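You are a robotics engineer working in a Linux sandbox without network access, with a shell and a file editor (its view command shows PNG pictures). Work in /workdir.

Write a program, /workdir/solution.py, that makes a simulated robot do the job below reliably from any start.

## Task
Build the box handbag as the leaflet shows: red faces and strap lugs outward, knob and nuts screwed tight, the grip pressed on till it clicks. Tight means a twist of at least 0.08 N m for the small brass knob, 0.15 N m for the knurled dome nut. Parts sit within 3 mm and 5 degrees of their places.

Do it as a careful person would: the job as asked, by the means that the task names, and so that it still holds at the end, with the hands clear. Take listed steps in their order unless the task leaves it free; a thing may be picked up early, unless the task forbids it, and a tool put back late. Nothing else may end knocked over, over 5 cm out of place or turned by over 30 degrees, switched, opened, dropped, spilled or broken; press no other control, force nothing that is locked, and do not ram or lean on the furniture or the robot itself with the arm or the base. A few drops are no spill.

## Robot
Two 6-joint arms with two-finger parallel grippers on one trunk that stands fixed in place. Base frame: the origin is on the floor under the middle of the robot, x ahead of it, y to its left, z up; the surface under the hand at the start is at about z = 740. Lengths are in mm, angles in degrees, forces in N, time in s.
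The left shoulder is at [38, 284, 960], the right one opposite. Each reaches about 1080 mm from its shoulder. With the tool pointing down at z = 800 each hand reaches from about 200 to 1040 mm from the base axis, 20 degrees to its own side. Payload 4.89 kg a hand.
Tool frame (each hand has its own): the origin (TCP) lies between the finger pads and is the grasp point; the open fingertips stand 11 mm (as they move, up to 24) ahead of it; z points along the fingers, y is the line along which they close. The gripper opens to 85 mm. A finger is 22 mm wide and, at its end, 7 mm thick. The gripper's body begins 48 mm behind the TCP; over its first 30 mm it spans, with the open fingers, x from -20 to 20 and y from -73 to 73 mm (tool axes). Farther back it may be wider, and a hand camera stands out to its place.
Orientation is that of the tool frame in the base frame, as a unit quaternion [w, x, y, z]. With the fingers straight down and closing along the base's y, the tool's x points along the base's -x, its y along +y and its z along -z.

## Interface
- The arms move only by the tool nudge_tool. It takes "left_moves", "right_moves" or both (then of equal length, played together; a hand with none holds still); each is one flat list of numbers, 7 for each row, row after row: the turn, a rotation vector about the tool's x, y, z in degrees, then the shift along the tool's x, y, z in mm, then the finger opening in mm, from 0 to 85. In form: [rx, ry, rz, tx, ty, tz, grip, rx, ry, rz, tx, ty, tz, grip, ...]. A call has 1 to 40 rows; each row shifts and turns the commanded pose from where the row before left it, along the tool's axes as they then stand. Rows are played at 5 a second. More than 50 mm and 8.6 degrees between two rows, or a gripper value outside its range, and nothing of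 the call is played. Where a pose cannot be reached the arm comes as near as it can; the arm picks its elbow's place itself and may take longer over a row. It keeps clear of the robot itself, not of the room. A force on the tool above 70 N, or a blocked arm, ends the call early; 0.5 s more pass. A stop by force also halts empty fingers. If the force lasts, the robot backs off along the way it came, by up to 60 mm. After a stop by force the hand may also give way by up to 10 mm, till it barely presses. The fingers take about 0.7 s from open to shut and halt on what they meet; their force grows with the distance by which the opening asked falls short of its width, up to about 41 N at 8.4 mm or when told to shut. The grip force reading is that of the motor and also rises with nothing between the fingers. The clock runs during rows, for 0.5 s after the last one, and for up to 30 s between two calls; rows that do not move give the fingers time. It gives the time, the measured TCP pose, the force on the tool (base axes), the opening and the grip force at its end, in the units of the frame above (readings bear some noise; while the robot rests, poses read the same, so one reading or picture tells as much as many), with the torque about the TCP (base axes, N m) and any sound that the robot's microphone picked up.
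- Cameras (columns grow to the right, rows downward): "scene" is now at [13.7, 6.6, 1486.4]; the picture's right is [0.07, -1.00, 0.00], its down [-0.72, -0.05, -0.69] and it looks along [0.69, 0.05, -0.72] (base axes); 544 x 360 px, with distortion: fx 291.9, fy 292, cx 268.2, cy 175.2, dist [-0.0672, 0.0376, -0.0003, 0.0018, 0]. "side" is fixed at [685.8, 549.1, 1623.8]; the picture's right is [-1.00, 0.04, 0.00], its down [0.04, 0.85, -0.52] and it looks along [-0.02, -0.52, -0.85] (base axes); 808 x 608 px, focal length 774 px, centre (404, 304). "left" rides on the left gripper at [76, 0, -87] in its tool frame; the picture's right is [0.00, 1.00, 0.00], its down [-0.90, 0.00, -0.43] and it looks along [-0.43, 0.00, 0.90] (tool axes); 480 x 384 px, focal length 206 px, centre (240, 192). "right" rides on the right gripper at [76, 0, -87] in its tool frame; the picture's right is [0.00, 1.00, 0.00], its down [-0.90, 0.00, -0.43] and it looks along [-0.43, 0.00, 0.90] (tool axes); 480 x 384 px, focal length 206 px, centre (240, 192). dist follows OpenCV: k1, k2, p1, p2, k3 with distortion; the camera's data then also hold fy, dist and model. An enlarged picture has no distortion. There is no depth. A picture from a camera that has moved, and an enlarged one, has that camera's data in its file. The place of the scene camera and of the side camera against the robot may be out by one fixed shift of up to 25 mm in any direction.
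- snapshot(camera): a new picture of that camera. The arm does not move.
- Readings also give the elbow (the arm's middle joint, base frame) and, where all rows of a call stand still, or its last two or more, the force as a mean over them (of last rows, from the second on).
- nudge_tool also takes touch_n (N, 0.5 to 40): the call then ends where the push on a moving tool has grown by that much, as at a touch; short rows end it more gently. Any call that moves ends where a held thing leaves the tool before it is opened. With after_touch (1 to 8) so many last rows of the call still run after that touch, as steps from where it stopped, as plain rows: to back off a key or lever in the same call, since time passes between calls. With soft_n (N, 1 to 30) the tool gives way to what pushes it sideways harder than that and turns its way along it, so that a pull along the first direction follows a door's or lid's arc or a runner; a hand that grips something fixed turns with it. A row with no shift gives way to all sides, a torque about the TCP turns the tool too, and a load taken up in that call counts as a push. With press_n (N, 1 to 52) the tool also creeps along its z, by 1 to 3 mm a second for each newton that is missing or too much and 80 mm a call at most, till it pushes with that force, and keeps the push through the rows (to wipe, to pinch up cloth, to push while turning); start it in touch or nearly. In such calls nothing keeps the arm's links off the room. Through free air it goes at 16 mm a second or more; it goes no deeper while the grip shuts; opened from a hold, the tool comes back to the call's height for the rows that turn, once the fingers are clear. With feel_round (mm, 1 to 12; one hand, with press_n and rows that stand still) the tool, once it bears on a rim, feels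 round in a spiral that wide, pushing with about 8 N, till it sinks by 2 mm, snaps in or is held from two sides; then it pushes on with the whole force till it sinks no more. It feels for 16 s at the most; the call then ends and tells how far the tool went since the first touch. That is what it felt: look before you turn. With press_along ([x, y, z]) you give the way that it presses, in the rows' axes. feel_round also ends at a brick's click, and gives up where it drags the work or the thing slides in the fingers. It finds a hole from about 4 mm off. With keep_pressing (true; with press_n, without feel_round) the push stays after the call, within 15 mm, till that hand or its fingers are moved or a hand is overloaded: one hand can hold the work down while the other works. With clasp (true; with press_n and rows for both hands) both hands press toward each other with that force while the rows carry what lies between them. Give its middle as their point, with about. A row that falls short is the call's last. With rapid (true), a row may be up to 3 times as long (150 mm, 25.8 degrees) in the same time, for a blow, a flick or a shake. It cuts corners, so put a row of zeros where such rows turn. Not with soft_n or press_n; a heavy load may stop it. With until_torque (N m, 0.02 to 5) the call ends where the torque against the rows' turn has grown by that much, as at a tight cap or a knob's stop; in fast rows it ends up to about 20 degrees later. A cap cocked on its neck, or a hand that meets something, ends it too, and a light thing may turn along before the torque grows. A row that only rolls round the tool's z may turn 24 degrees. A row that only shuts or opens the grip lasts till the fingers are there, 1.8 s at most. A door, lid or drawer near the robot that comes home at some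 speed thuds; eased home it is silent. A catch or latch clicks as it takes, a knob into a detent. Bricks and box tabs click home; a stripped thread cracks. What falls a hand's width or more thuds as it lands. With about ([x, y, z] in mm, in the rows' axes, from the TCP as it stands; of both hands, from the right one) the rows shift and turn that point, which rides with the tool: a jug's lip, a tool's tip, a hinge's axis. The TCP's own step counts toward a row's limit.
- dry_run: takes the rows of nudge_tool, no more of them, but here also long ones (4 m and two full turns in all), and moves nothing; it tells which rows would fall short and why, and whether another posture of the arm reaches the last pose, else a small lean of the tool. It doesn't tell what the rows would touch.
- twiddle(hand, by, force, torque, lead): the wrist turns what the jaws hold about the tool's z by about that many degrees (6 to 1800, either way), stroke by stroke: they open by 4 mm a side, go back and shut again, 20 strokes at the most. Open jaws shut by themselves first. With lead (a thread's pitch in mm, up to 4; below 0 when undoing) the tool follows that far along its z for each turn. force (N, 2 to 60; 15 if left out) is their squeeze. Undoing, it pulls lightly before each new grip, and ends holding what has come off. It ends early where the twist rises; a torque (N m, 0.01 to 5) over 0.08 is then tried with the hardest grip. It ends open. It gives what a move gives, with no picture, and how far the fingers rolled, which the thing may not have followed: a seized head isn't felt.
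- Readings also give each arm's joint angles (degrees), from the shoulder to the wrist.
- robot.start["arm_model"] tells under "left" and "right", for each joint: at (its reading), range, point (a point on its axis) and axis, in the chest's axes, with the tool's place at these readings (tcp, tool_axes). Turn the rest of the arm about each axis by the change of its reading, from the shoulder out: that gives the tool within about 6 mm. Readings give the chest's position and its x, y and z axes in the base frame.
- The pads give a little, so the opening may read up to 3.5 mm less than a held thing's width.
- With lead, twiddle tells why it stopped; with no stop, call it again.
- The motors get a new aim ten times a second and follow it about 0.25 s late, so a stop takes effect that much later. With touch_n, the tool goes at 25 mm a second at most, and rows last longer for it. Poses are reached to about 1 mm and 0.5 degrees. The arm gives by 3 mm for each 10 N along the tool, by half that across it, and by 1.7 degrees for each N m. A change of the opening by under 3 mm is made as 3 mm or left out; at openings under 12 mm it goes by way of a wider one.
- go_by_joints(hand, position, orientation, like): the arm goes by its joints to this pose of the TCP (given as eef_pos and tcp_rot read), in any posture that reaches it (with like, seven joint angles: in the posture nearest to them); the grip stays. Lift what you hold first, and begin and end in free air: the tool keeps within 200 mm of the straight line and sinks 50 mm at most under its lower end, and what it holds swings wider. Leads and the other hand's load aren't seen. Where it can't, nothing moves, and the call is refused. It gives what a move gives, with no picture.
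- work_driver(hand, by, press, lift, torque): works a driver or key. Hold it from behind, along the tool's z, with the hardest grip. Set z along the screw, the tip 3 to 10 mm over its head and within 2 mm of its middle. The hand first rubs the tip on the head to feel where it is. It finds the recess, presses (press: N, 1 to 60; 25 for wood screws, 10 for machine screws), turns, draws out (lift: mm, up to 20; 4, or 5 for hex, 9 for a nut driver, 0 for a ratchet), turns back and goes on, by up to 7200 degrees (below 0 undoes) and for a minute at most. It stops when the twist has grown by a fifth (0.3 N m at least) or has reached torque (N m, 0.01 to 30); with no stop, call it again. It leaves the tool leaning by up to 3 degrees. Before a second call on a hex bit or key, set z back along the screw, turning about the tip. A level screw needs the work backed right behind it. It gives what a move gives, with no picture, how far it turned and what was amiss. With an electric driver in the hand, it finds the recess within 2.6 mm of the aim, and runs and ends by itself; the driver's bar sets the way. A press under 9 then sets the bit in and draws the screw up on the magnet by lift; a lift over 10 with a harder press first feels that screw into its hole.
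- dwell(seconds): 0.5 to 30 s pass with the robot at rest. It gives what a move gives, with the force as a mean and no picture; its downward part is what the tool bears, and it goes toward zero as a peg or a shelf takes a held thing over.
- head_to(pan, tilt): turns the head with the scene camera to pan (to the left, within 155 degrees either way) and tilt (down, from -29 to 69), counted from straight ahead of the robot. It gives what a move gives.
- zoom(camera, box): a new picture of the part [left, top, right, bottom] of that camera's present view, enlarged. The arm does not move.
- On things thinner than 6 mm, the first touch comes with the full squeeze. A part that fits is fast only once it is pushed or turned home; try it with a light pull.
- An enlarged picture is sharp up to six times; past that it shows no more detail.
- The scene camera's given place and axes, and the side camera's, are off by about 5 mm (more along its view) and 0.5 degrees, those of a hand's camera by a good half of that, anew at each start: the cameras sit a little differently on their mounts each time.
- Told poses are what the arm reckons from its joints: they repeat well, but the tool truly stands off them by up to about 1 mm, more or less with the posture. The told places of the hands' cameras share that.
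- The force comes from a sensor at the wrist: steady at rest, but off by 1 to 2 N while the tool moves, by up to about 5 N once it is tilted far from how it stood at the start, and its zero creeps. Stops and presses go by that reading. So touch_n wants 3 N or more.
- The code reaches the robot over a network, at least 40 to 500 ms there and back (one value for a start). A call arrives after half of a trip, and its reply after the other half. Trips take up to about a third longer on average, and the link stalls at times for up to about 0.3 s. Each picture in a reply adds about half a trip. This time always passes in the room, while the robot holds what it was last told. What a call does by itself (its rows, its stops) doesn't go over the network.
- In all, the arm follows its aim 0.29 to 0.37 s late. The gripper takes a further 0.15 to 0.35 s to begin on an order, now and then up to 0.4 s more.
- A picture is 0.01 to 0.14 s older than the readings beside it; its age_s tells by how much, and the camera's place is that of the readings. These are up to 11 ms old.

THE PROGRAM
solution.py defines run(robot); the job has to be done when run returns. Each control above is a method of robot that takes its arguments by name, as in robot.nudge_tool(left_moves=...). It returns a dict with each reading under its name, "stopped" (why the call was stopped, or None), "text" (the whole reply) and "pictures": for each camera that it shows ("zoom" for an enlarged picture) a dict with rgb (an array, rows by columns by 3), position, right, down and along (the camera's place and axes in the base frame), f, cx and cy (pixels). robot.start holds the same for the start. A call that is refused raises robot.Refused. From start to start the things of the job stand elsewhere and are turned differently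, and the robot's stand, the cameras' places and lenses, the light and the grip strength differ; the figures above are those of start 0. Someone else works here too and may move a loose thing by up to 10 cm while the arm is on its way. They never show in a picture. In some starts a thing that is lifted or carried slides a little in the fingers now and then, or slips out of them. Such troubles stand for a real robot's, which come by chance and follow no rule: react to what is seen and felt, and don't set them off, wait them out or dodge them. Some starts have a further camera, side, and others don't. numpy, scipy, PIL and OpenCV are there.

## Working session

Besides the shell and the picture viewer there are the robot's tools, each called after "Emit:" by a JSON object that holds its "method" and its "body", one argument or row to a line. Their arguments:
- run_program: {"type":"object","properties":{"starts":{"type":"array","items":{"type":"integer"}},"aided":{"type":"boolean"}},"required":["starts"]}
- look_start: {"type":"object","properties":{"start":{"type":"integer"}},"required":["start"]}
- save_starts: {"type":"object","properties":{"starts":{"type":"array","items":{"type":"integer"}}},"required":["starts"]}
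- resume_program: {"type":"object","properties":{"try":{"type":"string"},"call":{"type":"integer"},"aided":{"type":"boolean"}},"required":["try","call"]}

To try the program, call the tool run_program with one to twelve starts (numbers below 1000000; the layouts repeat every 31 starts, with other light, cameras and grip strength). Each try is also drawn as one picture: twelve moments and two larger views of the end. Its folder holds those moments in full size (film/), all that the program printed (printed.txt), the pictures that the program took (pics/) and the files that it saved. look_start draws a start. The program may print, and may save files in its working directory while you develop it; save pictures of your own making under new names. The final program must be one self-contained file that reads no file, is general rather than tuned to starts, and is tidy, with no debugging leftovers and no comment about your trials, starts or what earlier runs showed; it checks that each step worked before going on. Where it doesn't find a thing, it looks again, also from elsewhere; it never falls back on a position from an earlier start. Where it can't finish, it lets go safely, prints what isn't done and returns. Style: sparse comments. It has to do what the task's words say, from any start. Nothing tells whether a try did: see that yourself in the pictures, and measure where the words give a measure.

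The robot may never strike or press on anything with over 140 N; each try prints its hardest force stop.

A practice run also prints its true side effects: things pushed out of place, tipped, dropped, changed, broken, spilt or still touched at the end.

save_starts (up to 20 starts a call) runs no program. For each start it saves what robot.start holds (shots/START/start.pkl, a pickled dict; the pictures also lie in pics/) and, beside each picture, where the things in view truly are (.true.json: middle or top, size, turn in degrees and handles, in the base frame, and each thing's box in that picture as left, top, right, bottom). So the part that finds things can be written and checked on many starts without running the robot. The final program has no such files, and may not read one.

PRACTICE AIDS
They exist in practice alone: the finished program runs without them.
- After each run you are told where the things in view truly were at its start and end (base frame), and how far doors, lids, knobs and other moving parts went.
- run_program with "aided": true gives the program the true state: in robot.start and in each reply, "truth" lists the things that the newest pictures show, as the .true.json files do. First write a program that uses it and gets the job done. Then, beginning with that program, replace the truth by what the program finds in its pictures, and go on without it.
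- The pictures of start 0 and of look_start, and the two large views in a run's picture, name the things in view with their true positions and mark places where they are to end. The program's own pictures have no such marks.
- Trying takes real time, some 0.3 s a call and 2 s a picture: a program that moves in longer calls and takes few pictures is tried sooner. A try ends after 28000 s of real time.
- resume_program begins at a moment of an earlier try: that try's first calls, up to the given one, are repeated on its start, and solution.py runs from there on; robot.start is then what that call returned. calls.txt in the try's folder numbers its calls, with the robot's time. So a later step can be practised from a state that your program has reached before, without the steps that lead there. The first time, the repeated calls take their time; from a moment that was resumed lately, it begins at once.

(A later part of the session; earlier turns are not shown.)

```bash
cd /workdir; cat dev/src/60_planning.py
```

```text
# ---------------------------------------------------------------- planning

def spots(xs, y, z):
    return [(x, y, z) for x in xs]


def all_round(width, *heights):
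    return [(frame(turn=(0, 0, a))[:3, 0], width, [(0, 0, z) for z in heights], (3.5, -1)) for a in range(0, 180, 15)]


def panel_pinches(height, z, depth):
    return [(Y, 4, spots((0, 20, -20), 0, z), (depth,)), (Z, height, spots((40, -40, 60, -60, 15, -15), 0, height / 2), (0.8,))]


# Where the fingers can close on a part: along which line, its width there, spots for the pads (best first),
# and how far the fingertips may reach past such a spot.
PINCHES = {
    'end': [(X, 20, [(0, 0, 66), (0, 10, 66), (0, -10, 66), (0, 0, 16)], (10, 4)),
            (Y, 58, [(0, 0, 66), (0, 0, 41), (0, 0, 16)], (7, 1))],
    'divider': panel_pinches(68, 56, 10),
    'badge': panel_pinches(76, 70, 7),
    'pocket': panel_pinches(76, 70, 7),
    'rim': [(Y, 58, spots((0, 20, -20, 45, -45, 70, -70), 0, 4), (6, 2.5, -1)),
            (Z, 8, spots((40, -40), 22, 4) + spots((40, -40), -22, 4), (6,))],
    'top': [(Y, 46, spots((0, 20, -20, 45, -45), 0, 8), (5, 1.5, -1)), (Z, 11, spots((40, -40), 0, 5.5), (0,))],
    'lug': [(Y, 22, spots((3, 12), 0, 2), (3.5, 0.8, -2)), (X, 38.7, [(10.65, 0, 2)], (3.5, 0.8, -2))],
    'handle': [(Y, 7.8, spots((0, 12, -12, 22, -22), 0, 56.3), (12,)), (Z, 7.8, spots((22, -22), 0, 56.3), (6, 2.7))],
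    'grip': [(Y, 18, spots((0, 12, -12), 0, 8), (6, 0)), (X, 56, [(0, 0, 8)], (6, 0, -2))],
    'collar': all_round(17.5, 5.1, 2.5),
    'knob': all_round(17.6, 6, 3.5),
    'nut': all_round(20.6, 5.5, 3),
}


class Grasp:
    """A tool pose in a part's frame. An upright one comes straight from the part's top, near its middle."""

    def __init__(self, closing, width, spot, toward, depth, cost):
        self.width, self.cost, self.toward = width, cost, toward
        self.upright = toward[2] < -0.999 and abs(spot[0]) <= 20
        self.pose = self.approach = np.eye(4)
        self.pose[:3] = np.array([np.cross(closing, toward), closing, toward, spot + (depth - fingertip(width)) * toward]).T

    def askew(self, turn):
        """The same grasp with the hand coming turned; the part falls in line as the fingers shut."""
        other, pads = copy.copy(self), frame((0, 0, fingertip(self.width) - 5))
        other.approach = self.pose @ pads @ frame(turn=turn) @ inv(pads)
        other.upright, other.cost = False, self.cost + np.linalg.norm(turn) / 2
        return other

    def fits(self, shape, opening):
        """Whether the hand gets round the part, and then the pads meet it and the rest does not."""
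        hands = (gripper(self.pose, max(self.width - 4, 0)), gripper(self.pose, self.width + 4), gripper(self.approach, opening))
        shut, ajar, coming = [clearance([hand], [Body('', np.eye(4), shape)]) for hand in hands]
        return shut < -1.2 and ajar > 0 and coming > 1.5 * (self.approach is not self.pose)

    def lowest(self, pose):
        """Height of the lowest corner of the fingertips, with the hand at a pose."""
        half = self.width / 2
        return apply(pose, box((-11, 11), (-half - 7.5, half + 7.5), (fingertip(self.width),)))[:, 2].min()

    def upside(self, kind):
        """The side that comes to lie upward when the part is put down with the hand as upright as can be."""
        return resting_side(kind, -self.toward * (1, 1, 1.01 if self.toward[2] < 0 else 0.99))


def resting_side(kind, up):
    """The nearest to a direction in a part that can point upward with the part at rest."""
    axis = np.abs(up).argmax()
    return unit(up * (1, 1, 0)) if kind in ROUND and abs(up[2]) < np.hypot(*up[:2]) else np.eye(3)[axis] * np.sign(up[axis])


@lru_cache(None)
def grasps_of(kind):
    found = []
    for k, (closing, width, places, depths) in enumerate(PINCHES[kind]):
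        first = Y if abs(closing[2]) > 0.5 else Z
        for turn in range(0, 360, 15):
            toward = frame(turn=closing * turn)[:3, :3] @ first
            found += [Grasp(sign * closing, width, np.array(spot), toward, depth, 2 * i + 3 * j + 6 * k * (kind not in ROUND))
                      for i, spot in enumerate(places) for j, depth in enumerate(depths) for sign in (1, -1)]
    return found


def odd_grasps(kind, count=6000):
    """Random grasps for a part that lies awkwardly: the usual ones and any between opposite faces, taken askew."""
    shape, random = shape_of(kind), np.random.default_rng()
    apart = shape.face[:, None] - shape.face
    width = (apart * shape.normal[:, None]).sum(axis=2)
    opposite = (shape.normal @ shape.normal.T < -0.98) & (width > 3) & (width < 77) & ((apart ** 2).sum(axis=2) < width ** 2 + 9)
    found = list(random.choice(grasps_of(kind), count))
    for i, j in random.choice(np.argwhere(opposite), count):
        spot, toward = (shape.face[i] + shape.face[j]) / 2, unit(np.cross(shape.normal[i], random.normal(size=3)))
        depth, lever = random.uniform(2.5, 9), np.linalg.norm(spot - shape.middle)
        found.append(Grasp(shape.normal[i], width[i, j], spot, toward, depth, 9 - depth + lever / 6))
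    return [grasp.askew(random.uniform(-1, 1, 3) * (24, 7, 12) * random.random() ** 0.5) for grasp in found]


def backed(pose, distance):
    return pose @ frame((0, 0, -distance))


def room(arm, pose, opening, obstacles, seed=None, load=()):
    """How much room the arm and its load have at a pose; far below zero where it cannot get there."""
    joints = arm.solve(pose, seed)
    if joints is None:
        return -99.0
    least = clearance([gripper(pose, opening), *load], obstacles)
    links = arm.links(joints)
    return min([least] + [body.distance(links, 100) - 54 for body in obstacles])


def finger_room(pose, width, obstacles):
    """Room for the fingers to come round something and shut, and the opening that gives it."""
    ground = [b for b in obstacles if b.kind in ('table', 'board')]
    others = [b for b in obstacles if b not in ground]
    best, shut = (-99.0, width), min(5 * clearance([gripper(pose, width)], ground), clearance([gripper(pose, width)], others))
    for opening in np.minimum(width + np.array((16, 9, 6)), 85) if shut > 1 else ():
        least = min(shut, 5 * clearance([gripper(pose, opening)], ground),
                    clearance([gripper(backed(pose, d), opening) for d in (0, 25, 60)], others))
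        if least > best[0] + 1:
            best = least, opening
        if least > 4.5:
            break
    return best


def reaches(arm, tool, obstacles):
    """Whether the arm gets to a tool pose, and back and up from it, with its links clear."""
    postures = (arm.solve(pose) for pose in (tool, backed(tool, 65), raised(tool, 40)))
    return all(j is not None and all(b.distance(arm.links(j), 100) > 60 for b in obstacles) for j in postures)


def route(arm, goal, obstacles):
    """Waypoints to a goal, raised as little as gives room all the way."""
    opening, heights = max(arm.opening, arm.asked), (40, 80, 130, 190, 260)

    def room_at(T):
        return room(arm, T, opening, obstacles, arm.joints, [arm.load.at(T @ arm.hold)] if arm.load else [])

    def free(a, b, need):
        return all(room_at(T) > need for T in arm.between(a, b, 25, 15))

    def lifts(T):
        need, found = min(room_at(T) - 1, 10), []
        for foot in [T] + [backed(T, d) for d in (40, 80) if T[2, 2] > -0.98 and free(T, backed(T, d), need)]:
            chain = [T, foot] if foot is not T else [T]
            found.append(chain)
            for height in heights:
                if not free(chain[-1], raised(foot, height), need):
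                    break
                chain = chain + [raised(foot, height)]
                found.append(chain[:2 if foot is not T else 1] + chain[-1:])
        return [chain for chain in found if room_at(chain[-1]) > 10]

    if free(arm.pose, goal, 10):
        return [goal]
    pairs = sorted(itertools.product(lifts(arm.pose), lifts(goal)), key=lambda p: p[0][-1][2, 3] + p[1][-1][2, 3])
    for inward in (0, 120):
        for out, back in pairs:
            between = arm.between(out[-1], back[-1], 25, 15)
            way = [out[-1]] + [frame((-inward, 0, 0)) @ between[len(between) // 2]] * bool(inward) + [back[-1]]
            if all(free(a, b, 10) for a, b in zip(way, way[1:])):
                return out[1:-1] + way + back[-2::-1]
    raise Trouble(f'no free way for the {arm.name} hand')


class Seat:
    """A part's place in the bag's frame.

    `entry` is the height over it at which the part may first touch; `guide` is the kind of part that it fits to."""

    def __init__(self, kind, at, yaw, entry, guide='tips'):
        self.kind, self.entry, self.guide = kind, entry, guide
        turns = range(0, 360, 15) if kind in ROUND else (0, 180) if kind in REVERSIBLE else (0,)
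        self.poses = [frame(at, (0, 0, yaw + turn)) for turn in turns]
        self.pose, self.body, self.fast = self.poses[0], None, kind not in FASTENED


def leaflet_steps():
    def pair(kind, z):
        return [Seat(kind, (ROD_X, 0, z), 0, ROD_TOP - z), Seat(kind, (-ROD_X, 0, z), 180, ROD_TOP - z)]

    return [*pair('end', 16), Seat('divider', (0, 0, 21), 0, 77, 'end'),
            Seat('badge', (0, 21, 21), 0, 77, 'end'), Seat('pocket', (0, -21, 21), 180, 77, 'end'),
            Seat('rim', (0, 0, 98), 0, ROD_TOP - 98), Seat('top', (0, 0, 101), 0, 5, 'rim'),
            Seat('knob', (0, 0, 112), 0, 7, 'top'), *pair('lug', 106), *pair('collar', 110),
            Seat('handle', (0, 0, 120), 0, ROD_TOP - 120), *pair('nut', 124), Seat('grip', (0, 0, 169), 0, 11, 'handle')]


class Bench:
    """What stands where, and what the arms can do among it."""

    def __init__(self, arms):
        self.arms, self.seats, self.loose = arms, leaflet_steps(), []
        self.walls = self.table = self.board = self.base = self.leaflet = None
        self.failed = []

    def set_board(self, pose):
        self.walls, self.table, self.board, self.base = [Body(kind, pose) for kind in ('walls', 'table', 'board', 'base')]

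    @property
    def bag(self):
        return [self.base] + [seat.body for seat in self.seats if seat.body]

    def things(self, *but):
        return [b for b in [self.walls, self.table, self.board, self.leaflet, *self.bag, *self.loose] if b and b not in but]

    def missing(self):
        """The kinds of the parts whose places are not known, the largest first."""
        kinds = [seat.kind for seat in self.seats if not seat.body]
        for part in self.loose:
            kinds.remove(part.kind)
        return sorted(kinds, key=lambda kind: -shape_of(kind).radius)

    def other(self, arm):
        return self.arms[arm is self.arms[0]]

    def takes(self, part, wanted, things, grasps=None):
        """Ways (arm, grasp, opening) to take a part by a wanted grasp: the best first, the tight ones last."""
        ways, tight = [], []
        for grasp in filter(wanted, grasps or grasps_of(part.kind)):
            tool = part.pose @ grasp.approach
            if tool[2, 2] < (-0.5 if grasps else -0.64) and grasp.lowest(tool) > TABLE_Z + 0.9:
                ways.append((grasp.cost + angle(tool[:3, 2], -Z) / 10 + 20 * abs(tool[2, 1]), grasp, tool))
        for _, grasp, tool in sorted(ways, key=lambda way: way[0]):
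            space, opening = finger_room(tool, grasp.width, things)
            if space > 1 and grasp.fits(part.shape, opening):
                for arm in sorted(self.arms, key=lambda arm: -arm.side * part.middle[1]):
                    failures = sum(by is arm and np.less(gap(T, tool), (25, 20)).all() for by, T in self.failed)
                    if failures < 2 and reaches(arm, tool, things):
                        if space > 4.5:
                            yield arm, grasp, opening
                        else:
                            tight.append((-space, arm, grasp, opening))
        yield from (way[1:] for way in sorted(tight, key=lambda way: round(way[0])))

    def seat_for(self, arm, grasp, part, seat):
        """The way round in which the arm can best bring a part to its seat by this grasp, if it can."""
        best, bag = (np.inf, None), self.bag
        around = self.things(part, *bag)
        for pose in seat.poses if grasp.upright else ():
            tool = self.base.pose @ pose @ grasp.pose
            across = np.degrees(np.arctan2(*(pose @ grasp.pose)[:2, 1])) % 180
            if seat.kind == 'nut' and min(across, 180 - across) > 1:
                continue
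            joints = [arm.solve(T) for T in (tool, raised(tool, seat.entry + 25))]
            if any(j is None for j in joints) or abs(joints[0][5]) >= best[0] or seat.kind in SCREWED and abs(joints[0][5]) > 110:
                continue
            if (clearance([gripper(tool, grasp.width + 6)], bag) > 0.5
                    and min(room(arm, raised(tool, h), grasp.width + 8, around) for h in (0, 40)) > 5):
                best = abs(joints[0][5]), pose
        return best[1]

    def free_places(self, part, up, arm):
        """Poses on the board or beside it, with that side of the part up and room round it; the handiest first."""
        if part.kind in PANELS and up[2] > 0.5:
            places = [self.board.pose @ frame((RACK_X, y, 0), (0, 0, yaw)) for y in RACK_YS for yaw in (0, 180)]
            yield from (T for T in places if clearance([part.at(T)], [b for b in self.loose if b is not part]) > 12)
            return
        lying = tipped(np.eye(4), up, Z, (0, 0, 0)) @ frame(-part.shape.middle)
        lying = raised(lying, -apply(lying, part.shape.corners)[:, 2].min())
        around = [Body('fittings', self.board.pose), self.leaflet] + [b for b in self.loose if b is not part]
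        grid = [self.board.pose @ frame((x, y, -BOARD_THICKNESS * (abs(x) > 380)))
                for x in range(-510, 511, 30) for y in range(-80, 171, 30)]
        grid.sort(key=lambda T: np.linalg.norm(T[:3, 3] - part.middle) + 0.5 * abs(T[1, 3] - 100 * arm.side) + 2 * max(T[0, 3], 650))
        for margin, place in itertools.product((29, 12), grid):
            for yaw in range(0, 360, 45):
                body = part.at(place @ frame(turn=(0, 0, yaw)) @ lying)
                x, y, z = apply(inv(self.board.pose), body.corners).T
                level = (np.abs(x) < 360 if z.min() > -1 else np.abs(x) > 400).all() and (np.abs(y - 45) < 140).all()
                if level and clearance([body], around) > margin and clearance([body], self.bag, 80) > 45 + margin:
                    yield body.pose

    def place_for(self, arm, grasp, part, up, good=lambda: True, tries=12):
        """Where the arm can put the part down with that side up, and `good` holds once it lies there."""
        things, origin = self.things(part), part.pose
        for pose in itertools.islice(self.free_places(part, up, arm), 240):
            drop = max(0, part.at(pose).corners[:, 2].min() + 1.3 - grasp.lowest(pose @ grasp.pose))
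            if drop > (12 if grasp.approach is not grasp.pose else 8 if part.kind in ROUND else 4.5) or not tries:
                break
            tool = raised(pose, drop) @ grasp.pose
            if finger_room(tool, grasp.width, things)[0] > 4.5 and reaches(arm, tool, things):
                part.pose, tries = pose, tries - 1
                fine, part.pose = good(), origin
                if fine:
                    return pose
        return None

    def way_in(self, part, seat, things):
        """A way (arm, grasp, opening, seat pose) to take a part and set it straight in."""
        for arm, grasp, opening in itertools.islice(self.takes(part, lambda grasp: grasp.upright, things), 40):
            if (pose := self.seat_for(arm, grasp, part, seat)) is not None:
                return arm, grasp, opening, pose
        return None

    def pushes(self, part):
        """Ways (arm, tool pose, shift) to push a part with the shut fingers to where it can be taken."""
        things, random = self.things(part), np.random.default_rng()
        points, normals = apply(part.pose, part.shape.face), part.shape.normal @ part.pose[:3, :3].T
        least = min(clearance([part], things), 0) - 1.5
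        for length, heading in itertools.product((45, 90, 135), random.permutation(24) * 15):
            ahead = frame(turn=(0, 0, heading))[:3, :3] @ self.board.pose[:3, 0]
            moved = [part.at(frame(d * ahead) @ part.pose) for d in range(15, length + 1, 15)]
            rear = points[normals @ ahead < -0.5]
            if len(rear) and clearance(moved, things) > least and moved[-1].middle[0] < 850 and any(self.takes(moved[-1], None, things)):
                for point, lean in zip(random.choice(rear, 150), np.linspace(0, 40, 150)):
                    tool = pointing(point - 18 * ahead - 3 * Z, random.uniform(0, 360), (*random.uniform(-lean, lean, 2), 0))
                    tool = backed(tool, fingertip(0))
                    if (clearance([gripper(backed(tool, d), 0) for d in (0, 25, 60)], things + [part]) > 1.5
                            and clearance([gripper(frame(d * ahead) @ tool, 0) for d in range(0, length + 11, 15)], things) > 1.5):
                        yield from ((arm, tool, (length + 10) * ahead) for arm in self.arms
                                    if all(reaches(arm, frame(d * ahead) @ tool, things) for d in (0, length + 10)))

    def meeting(self, giver, given, taken, part):
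        """A pose of the part in the air at which the other arm can take it over."""
        taker, things = self.other(giver), self.things(part)
        down, across = unit(given.toward + taken.toward), unit(given.toward - taken.toward)
        turn = np.eye(4)
        turn[:3, :3] = np.array([-Z, -giver.side * Y, np.cross(Z, giver.side * Y)]).T @ [down, across, np.cross(down, across)]
        for z, yaw in itertools.product((130, 210), (0, 25, -25, 50, -50)):
            at = apply(self.board.pose, (0, 130, z))
            pose = frame(at, (0, 0, yaw)) @ turn @ frame(-part.shape.middle)
            first, second = pose @ given.pose, pose @ taken.pose
            if min(room(giver, T, 85, things, load=[part.at(pose)]) for T in (first, backed(first, 60))) > 15:
                links = [Body('link', frame(point)) for point in giver.links(giver.solve(first))]
                if min(room(taker, T, taken.width + 16, things + links) for T in (second, backed(second, 65))) > 15:
                    return pose
        return None
```

```bash
cd /workdir; cat dev/src/20_shapes.py; cat dev/src/30_vision.py
```

```text
# ---------------------------------------------------------------- the kit
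# Parts have their origin on their underside and x along the bag, as they sit in it.

MAT, PINE, WALNUT, RED, BRASS, BLACK, WHITE, CREAM = range(8)
TABLE_Z, BOARD_THICKNESS = 740.0, 9.0
ROD_X, ROD_TOP = 88.0, 133.0
RACK_X, RACK_YS = 250.0, (25.0, -25.0, -75.0)
ROUND, SCREWED, PANELS = ('collar', 'knob', 'nut'), ('knob', 'nut'), ('divider', 'badge', 'pocket')
REVERSIBLE, FASTENED = ('divider', 'rim', 'top', 'handle', 'grip'), ('knob', 'nut', 'grip')
INVERTIBLE = ('divider', 'rim', 'lug', 'collar')


def bore(radius, z0, z1, x=0.0):
    return [(stack((circle(radius, x, n=16), z1)), Z), (stack((circle(radius, x, n=16), z0)), -Z)]


def seam(length, width, face):
    """Both edges of a rectangle of stitches, in the xy plane of the frame `face`."""
    return [(apply(face, stack((outline(length + d, width + d), 0))), face[:3, 2]) for d in (-1.1, 1.1)]


def block(length, width, height, x, y):
    side, top = outline(length, width, 0, x, y), outline(length - 1, width - 1, 0, x, y)
    return Solid(stack((side, 0), (side, height - 1), (top, height - 0.2)), PINE, creases=False)


def fittings_shape():
    """The jig, the rack and the rests on the board."""
    solids = []
    for s in (-1, 1):
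        solids += [block(140, 13, 12, 0, 37 * s), block(13, 40, 12, 106 * s, 0), block(8, 64, 8, -250 + 80 * s, -70),
                   block(8, 20, 8, 70 * s, 120), block(8, 20, 8, 90 * s, 120)]
        solids += [block(19, 9.5, 17, RACK_X + 52 * s, y + d) for y in RACK_YS for d in (-7.3, 7.3)]
    return Shape(solids, step=4)


def board_shape():
    """The origin lies under the middle of the bag."""
    plate = Solid(prism(outline(760, 330, y=45), -BOARD_THICKNESS, 0), MAT, creases=False)
    label = Solid(box((-362, -280), (180, 199), (-1, 0.1)), WHITE, seen=False)
    return Shape([plate, label] + shape_of('fittings').solids, [(stack((outline(752, 322, y=45), 0)), Z)], step=4)


def base_shape():
    step = stack((outline(155.2, 56), 16), (outline(155.2, 56), 20), (outline(152.4, 53.2), 21.4))
    return Shape([Solid(slab(196, 58, 4, 16.4, 2), WALNUT, seen=False), Solid(step, WALNUT, seen=False)]
                 + [Solid(lathe([(2.95, 16), (2.95, ROD_TOP - 2)], x), BRASS, creases=False) for x in (-ROD_X, ROD_X)], step=2)


def tips_shape():
    """The ends of the two rods: the sharpest marks of where the bag stands."""
    cone = [(3, ROD_TOP - 3), (3, ROD_TOP - 1.7), (2, ROD_TOP)]
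    return Shape([Solid(lathe(cone, x), BRASS, creases=False) for x in (-ROD_X, ROD_X)],
                 [(stack((circle(2, x), ROD_TOP)), Z) for x in (-ROD_X, ROD_X)], step=0.5, weight=12)


def end_shape():
    solids = [Solid(prism(outline(15.3, 58, 2, 2.15), 0, 82), WALNUT), Solid(box((9.8, 10.2), (-22, 22), (6.4, 75.6)), RED)]
    for width, y in ((5.5, -26.25), (16, -10.5), (16, 10.5), (5.5, 26.25)):
        rib, tip = outline(4.5, width, 0, -7.75, y), outline(2.9, width - 1.6, 0, -7.75, y)
        solids.append(Solid(stack((rib, 0), (rib, 80), (tip, 82)), WALNUT))
    return Shape(solids, bore(3.5, 0, 82) + seam(62, 38, frame((10.2, 0, 41), (0, 90, 0))))


def divider_shape():
    return Shape([Solid(box((-82, 82), (-2, 2), (0, 68)), CREAM)], step=2)


def panel_shape(patch, colour):
    """Its red face, with the seam and the badge or pocket, looks along y."""
    def upright(shape, y, z):
        return np.c_[shape[:, 0], np.full(len(shape), y), shape[:, 1] + z]

    shape, z = patch
    return Shape([Solid(box((-82, 82), (-2, 2), (0, 76)), RED),
                  Solid(box((-81.5, 81.5), (-2.05, -2), (0.5, 75.5)), CREAM, seen=False),
                  Solid(np.vstack([upright(shape, y, z) for y in (2, 2.4)]), colour, seen=False)],
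                 [(upright(shape, 2.45, z), Y)] + seam(144, 64, frame((0, 2, 38), (-90, 0, 0))), step=2)


def badge_shape():
    return panel_shape((circle(1) * (16.5, 11.5), 51), BRASS)


def pocket_shape():
    return panel_shape((outline(72, 40), 33), RED)


def rim_shape():
    window = outline(132.5, 34)
    marks = [(stack((window, 8)), Z), (stack((window, 0)), -Z)] + bore(3.5, 0, 8, -ROD_X) + bore(3.5, 0, 8, ROD_X)
    return Shape([Solid(prism(outline(196, 58, 3), 0, 8), WALNUT)], marks, [prism(window, -1, 9)], step=2)


def top_shape():
    return Shape([Solid(slab(144, 46, 5, 11, 1.5), RED, creases=False),
                  Solid(prism(outline(131, 32.5), 0, 5), CREAM, seen=False),
                  Solid(lathe([(2.5, 11), (2.5, 16.6), (1.65, 18)]), BRASS, creases=False)],
                 [(stack((circle(1.65), 18)), Z)] + seam(137, 38.2, frame((0, 0, 11))), step=1)


def lug_shape():
    slot = outline(9.2, 14, 0, 20.5)
    return Shape([Solid(prism(outline(38.7, 22, 4, 10.65), 0, 4), WHITE)],
                 [(stack((slot, 4)), Z), (stack((slot, 0)), -Z)] + bore(3.5, 0, 4),
                 [prism(slot, -1, 5), prism(circle(3.5), -1, 5)], step=1)


def handle_shape():
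    path = [(48.3, 4)] + [(32.3 + 16 * np.cos(t), 40.3 + 16 * np.sin(t)) for t in np.linspace(0, np.pi / 2, 4)]
    solids, marks = [Solid(tube((-32.3, 0, 56.3), (32.3, 0, 56.3), 3.9), BRASS, creases=False)], []
    for s in (-1, 1):
        solids += [Solid(tube((s * a[0], 0, a[1]), (s * b[0], 0, b[1]), 3.9), BRASS, creases=False)
                   for a, b in zip(path, path[1:])]
        solids.append(Solid(prism(outline(55.4, 20, 5, s * 70.3), 0, 4), BRASS))
        marks += bore(3.7, 0, 4, s * ROD_X)
    return Shape(solids, marks)


def grip_shape():
    back = stack((outline(56, 18, 2), 11.3), (outline(56, 18, 2), 14), (outline(55, 17, 1.5), 15.4), (outline(52, 14, 0.5), 16))
    lips = [stack((outline(56, 2.5, y=y), 0), (outline(56, 4.75, y=y), 0.8), (outline(56, 4.75, y=y), 11.3))
            for y in (-6.6, 6.6)]
    return Shape([Solid(p, BLACK, creases=False) for p in [back] + lips], [(stack((outline(51, 1), 16)), Z)], step=1)


def nut_shape():
    dome = [(0.8 + 9.75 * np.cos(t), 11 + 8 * np.sin(t)) for t in np.linspace(0, np.pi / 2, 6)]
    return Shape([Solid(lathe([(10.55, 0)] + dome), BRASS, creases=False)], bore(3.5, 0, 19)[1:], step=1)


def knob_shape():
    return Shape([Solid(lathe([(9, 0), (9, 12), (6.1, 16)]), BRASS)], bore(2.5, 0, 16)[1:], step=1)


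def collar_shape():
    profile = [(8.25, 0), (9.05, 0.8), (9.05, 9.2), (8.25, 10)]
    return Shape([Solid(lathe(profile), BLACK, creases=False)], bore(4.6, 0, 10), step=1)


def table_shape():
    """The table, in the board's frame."""
    return Shape([Solid(box((-660, 660), (-500, 250), (-60, -BOARD_THICKNESS)), PINE, seen=False)], step=20)


def walls_shape():
    """The walls beside and behind the table, in the board's frame."""
    pieces = [box((680, 800), (-600, 700), (-60, 800)), box((-700, 800), (-640, -520), (-60, 800))]
    return Shape([Solid(p, WHITE, seen=False) for p in pieces])


def leaflet_shape():
    """The leaflet's card, leaning back along x from its lower edge."""
    return Shape([Solid(apply(frame(turn=(0, 30, 0)), box((0, 2), (-212, 212), (0, 305))), WHITE),
                  Solid(box((3, 200), (-212, 212), (0, 2)), WHITE, seen=False)], step=8)


def link_shape():
    ball = [(62 * np.cos(t), 62 * np.sin(t)) for t in np.radians((-70, -25, 25, 70))]
    return Shape([Solid(stack(*[(circle(r, n=8), z) for r, z in ball]), WHITE, seen=False)])


@lru_cache(None)
def shape_of(kind):
    return globals()[kind + '_shape']()


def fingertip(opening):
    """How far the pads grip ahead of the TCP."""
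    return np.sqrt(60 ** 2 - (opening / 2 - 5) ** 2) - 36.8


@lru_cache(None)
def gripper_shape(opening):
    half, tip = opening / 2, fingertip(opening)
    pieces = [box((-20, 20), (-38, 38), (-80, -48)), prism(circle(39, n=12), -230, -72),
              box((35, 99), (-18, 18), (-125, -80)), box((-62, -35), (-16, 16), (-125, -80))]
    for s in (-1, 1):
        pieces += [np.vstack([box((-11, 11), (s * half, s * (half + 7.5)), (tip,)),
                              box((-11, 11), (s * half, s * (half + 14)), (tip - 38,))]),
                   np.vstack([box((-14, 14), (s * (half + 1), s * (half + 18)), (tip - 36,)),
                              box((-20, 20), (s * (half + 1), s * (half + 32)), (tip - 46,)),
                              box((-20, 20), (s * 8, s * min(half + 54, 74)), (-80, -92))])]
    return Shape([Solid(p, BLACK, seen=False) for p in pieces])


def pads_shape():
    """The ends of the wide open fingers, as the hand's camera sees them."""
    side = outline(22.7, 50, 6.3, 0, -14)
    side[:, 1] = np.maximum(side[:, 1], -26.6)
    return Shape([Solid(np.vstack([np.insert(side, 1, s * y, axis=1) for y in (42.96, 49.09)]), BLACK, creases=False)
                  for s in (-1, 1)], step=1, weight=10)


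def gripper(pose, opening):
    return Body('gripper', pose, gripper_shape(int(round(opening))))


# ---------------------------------------------------------------- pictures

class View:
    """An enlarged picture. `fix` is the correction of its camera's told pose; `hands` are the grippers in it."""

    def __init__(self, picture, camera, fix=np.eye(4), hands=()):
        self.camera, self.fix, self.hands = camera, fix, list(hands)
        self.told = camera_pose(picture)
        self.f, self.centre = picture['f'], np.array([picture['cx'], picture['cy']]) - 0.5
        self.rgb = picture['rgb']
        self.size = np.array(self.rgb.shape[1::-1])
        self.tone = cv2.GaussianBlur(np.sqrt(self.rgb.astype(np.float32) + 4) * 16, (0, 0), 0.8)
        self.classes = None

    @property
    def pose(self):
        return self.told @ self.fix

    @property
    def eye(self):
        return self.pose[:3, 3]

    def project(self, points):
        """Pixels and pixels per mm."""
        local = apply(inv(self.pose), points)
        scale = self.f / np.maximum(local[..., 2], 1e-3)
        return local[..., :2] * scale[..., None] + self.centre, scale

    def inside(self, pixels, margin=0):
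        return ((pixels >= margin) & (pixels <= self.size - 1 - margin)).all(axis=-1)

    def ground(self, pixels, z):
        rays = np.c_[(np.atleast_2d(pixels) - self.centre) / self.f, np.ones(np.size(pixels) // 2)] @ self.pose[:3, :3].T
        return self.eye + rays * ((z - self.eye[2]) / rays[:, 2:])

    def unhidden(self, body, points, others):
        """Which points on a body's surface show in the picture."""
        free, ray = self.inside(self.project(points)[0], 3), body.middle - self.eye
        others = [body] + [b for b in others if b is not body] + self.hands * (body.kind != 'pads')
        middles = np.array([b.middle for b in others]) - self.eye
        aside = np.linalg.norm(middles - np.clip(middles @ ray / (ray @ ray), 0, 1)[:, None] * ray, axis=1)
        for other, distance in zip(others, aside):
            if distance < body.shape.radius + other.shape.radius and free.any():
                free[free] = ~other.hides(self.eye, points[free], 0.6 if other in self.hands else -0.15)
        return free

    def edges(self, body, others):
        """Indices of the body's edge samples that show."""
        shape = body.shape
        sight = unit(apply(inv(body.pose), self.eye) - shape.edge)
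        a, b = (sight * shape.left).sum(axis=1), (sight * shape.right).sum(axis=1)
        shown = ((a > 0) != (b > 0)) | (shape.sharp & (np.minimum(a, b) > 0.1))
        index = np.flatnonzero(shown & (np.abs((sight * shape.tangent).sum(axis=1)) < 0.97))
        return index[self.unhidden(body, apply(body.pose, shape.edge[index]), others)]

    def trace(self, body, index):
        points = apply(body.pose, body.shape.edge[index])
        pixels, scale = self.project(points)
        along = unit(self.project(points + 0.1 * body.shape.tangent[index] @ body.pose[:3, :3].T)[0] - pixels)
        return points, pixels, scale, along, along[:, ::-1] * [1, -1]

    def slide(self, body, index, reach):
        """Like match, but all the edge samples shift together to where the most edges lie."""
        points, pixels, scale, _, across = self.trace(body, index)
        stride = max(1.0, reach * scale.mean() / 12)
        smooth = cv2.GaussianBlur(self.tone, (0, 0), 0.5 * stride)
        slopes = [cv2.Sobel(smooth, cv2.CV_32F, *d, scale=stride / 4) for d in ((1, 0), (0, 1))]
        steps = np.arange(-12, 13) * reach * scale.mean() / 12
        shifts = np.array(list(itertools.product(steps, steps)))
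        some = slice(None, None, 1 + len(index) // 300)
        places = (pixels[some, None] + shifts).astype(np.float32)
        slope = sum(cv2.remap(s, places, None, cv2.INTER_LINEAR) * across[some, k, None, None] for k, s in enumerate(slopes))
        slope = (slope ** 2).sum(axis=2)
        score = body.shape.length[index][some] @ (slope / (slope + 20.0 ** 2))
        best = shifts[(score * (1 - 0.1 * (shifts ** 2).sum(axis=1) / steps[0] ** 2)).argmax()]
        return points, across, across @ best / scale, np.ones(len(index)), np.full(len(index), 2.0)

    def match(self, body, index, reach):
        """For edge samples: their direction across in the picture, and how far (mm) the likeliest edge lies that way."""
        points, pixels, scale, along, across = self.trace(body, index)
        span = max(reach * scale.mean(), 1.2)
        stride = max(1.0, span / 8)
        steps = np.arange(-np.ceil(2 * span / stride) - 2, np.ceil(2 * span / stride) + 3) * stride
        line = pixels[:, None] + steps[:, None] * across[:, None]
        profile = sum(cv2.remap(self.tone, (line + k * along[:, None]).astype(np.float32), None, cv2.INTER_LINEAR,
                                borderMode=cv2.BORDER_REPLICATE) for k in (-2, 0, 2)) / 3
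        slope = np.linalg.norm(profile[:, 2:] - profile[:, :-2], axis=2)
        before, peak, after = slope[:, :-2], slope[:, 1:-1], slope[:, 2:]
        where = steps[2:-2] + stride * 0.5 * (after - before) / np.maximum(2 * peak - before - after, 1e-3)
        strength = np.where((peak >= before) & (peak > after), peak ** 2 / (peak ** 2 + 12.0 ** 2), 0)
        best = (strength * peak ** 0.3 * np.exp(-0.5 * (where / span) ** 2)).argmax(axis=1)
        rows = np.arange(len(index))
        strength = strength[rows, best]
        return points, across, np.where(strength > 0, where[rows, best], 0) / scale, strength, span / scale


def camera_pose(picture):
    T = frame(picture['position'])
    T[:3, :3] = Rotation.from_matrix(np.array([picture['right'], picture['down'], picture['along']]).T).as_matrix()
    return T


def twist_rows(push, points, T):
    """How shifts (mm) and turns (degrees) of frame T, in its own axes, move points along the directions `push`."""
    return np.c_[push @ T[:3, :3], np.radians(np.cross(points - T[:3, 3], push)) @ T[:3, :3]]


FREE = (30, 30, 30, 20, 20, 20)


def fit(bodies, views, others=(), search=0, reaches=(3, 2, 1.2, 0.7, 0.4), spread=FREE, axes=None, cameras=None, pads=False):
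    """Moves bodies as one till their edges lie on those in the views; returns the share of edges that agree.

    It first searches `search` mm round, then matches edges within `reaches`.
    `spread` is how far they may be off (mm, degrees) in the frame `axes`, else in the base's axes about their middle.
    `cameras` names the cameras whose mounts are fitted too, each with its spread; with `pads`, also to the open fingers."""
    cameras = cameras or {}
    scene = list(others) + [b for b in bodies if b not in others]
    prior = 1 / (np.concatenate([spread, *cameras.values()]) + 1e-4) ** 2
    moved = np.zeros(len(prior))
    agree = total = 0.0
    stages = [(View.slide, search), (View.slide, search / 2)] * bool(search) + [(View.match, r) for r in reaches]
    looked = np.inf
    for measure, reach in stages:
        if np.abs(moved - looked).max() > 0.7:
            pairs = [(body, view) for view in views for body in bodies + [Body('pads', view.hands[0].pose) for _ in range(pads)]]
            shown, looked = [(body, view, view.edges(body, scene)) for body, view in pairs], moved.copy()
        for _ in range(2 if measure is View.match else 1):
            H, g = np.diag(prior), -prior * moved
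            agree = total = 0.0
            pivot = frame(bodies[0].middle) if axes is None else axes
            for body, view, index in shown:
                if len(index) < 8:
                    continue
                points, across, off, strength, span = measure(view, body, index, reach)
                local = apply(inv(view.pose), points)
                push = np.c_[across, -(across * local[:, :2]).sum(axis=1) / local[:, 2]] @ view.pose[:3, :3].T
                J = np.hstack([twist_rows(push, points, pivot) * (body in bodies)]
                              + [twist_rows(push, points, view.pose) * -float(name == view.camera) for name in cameras])
                length = body.shape.length[index]
                weight = 0.25 * length * strength / (span ** 2 * 0.35 + off ** 2)
                H, g = H + J.T @ (J * weight[:, None]), g + J.T @ (weight * off)
                agree += (length * np.minimum(1, 2 * strength) * np.exp(-0.5 * (off / span) ** 2)).sum()
                total += length.sum()
            step = np.linalg.solve(H, g)
            moved += step
            motion, *mounts = [frame(s[:3], s[3:]) for s in step.reshape(-1, 6)]
            for body in bodies:
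                body.pose = rigid(pivot @ motion @ inv(pivot) @ body.pose)
            for name, mount in zip(cameras, mounts):
                for view in views:
                    if view.camera == name:
                        view.fix = view.fix @ mount
    return agree / (total + 10)
```

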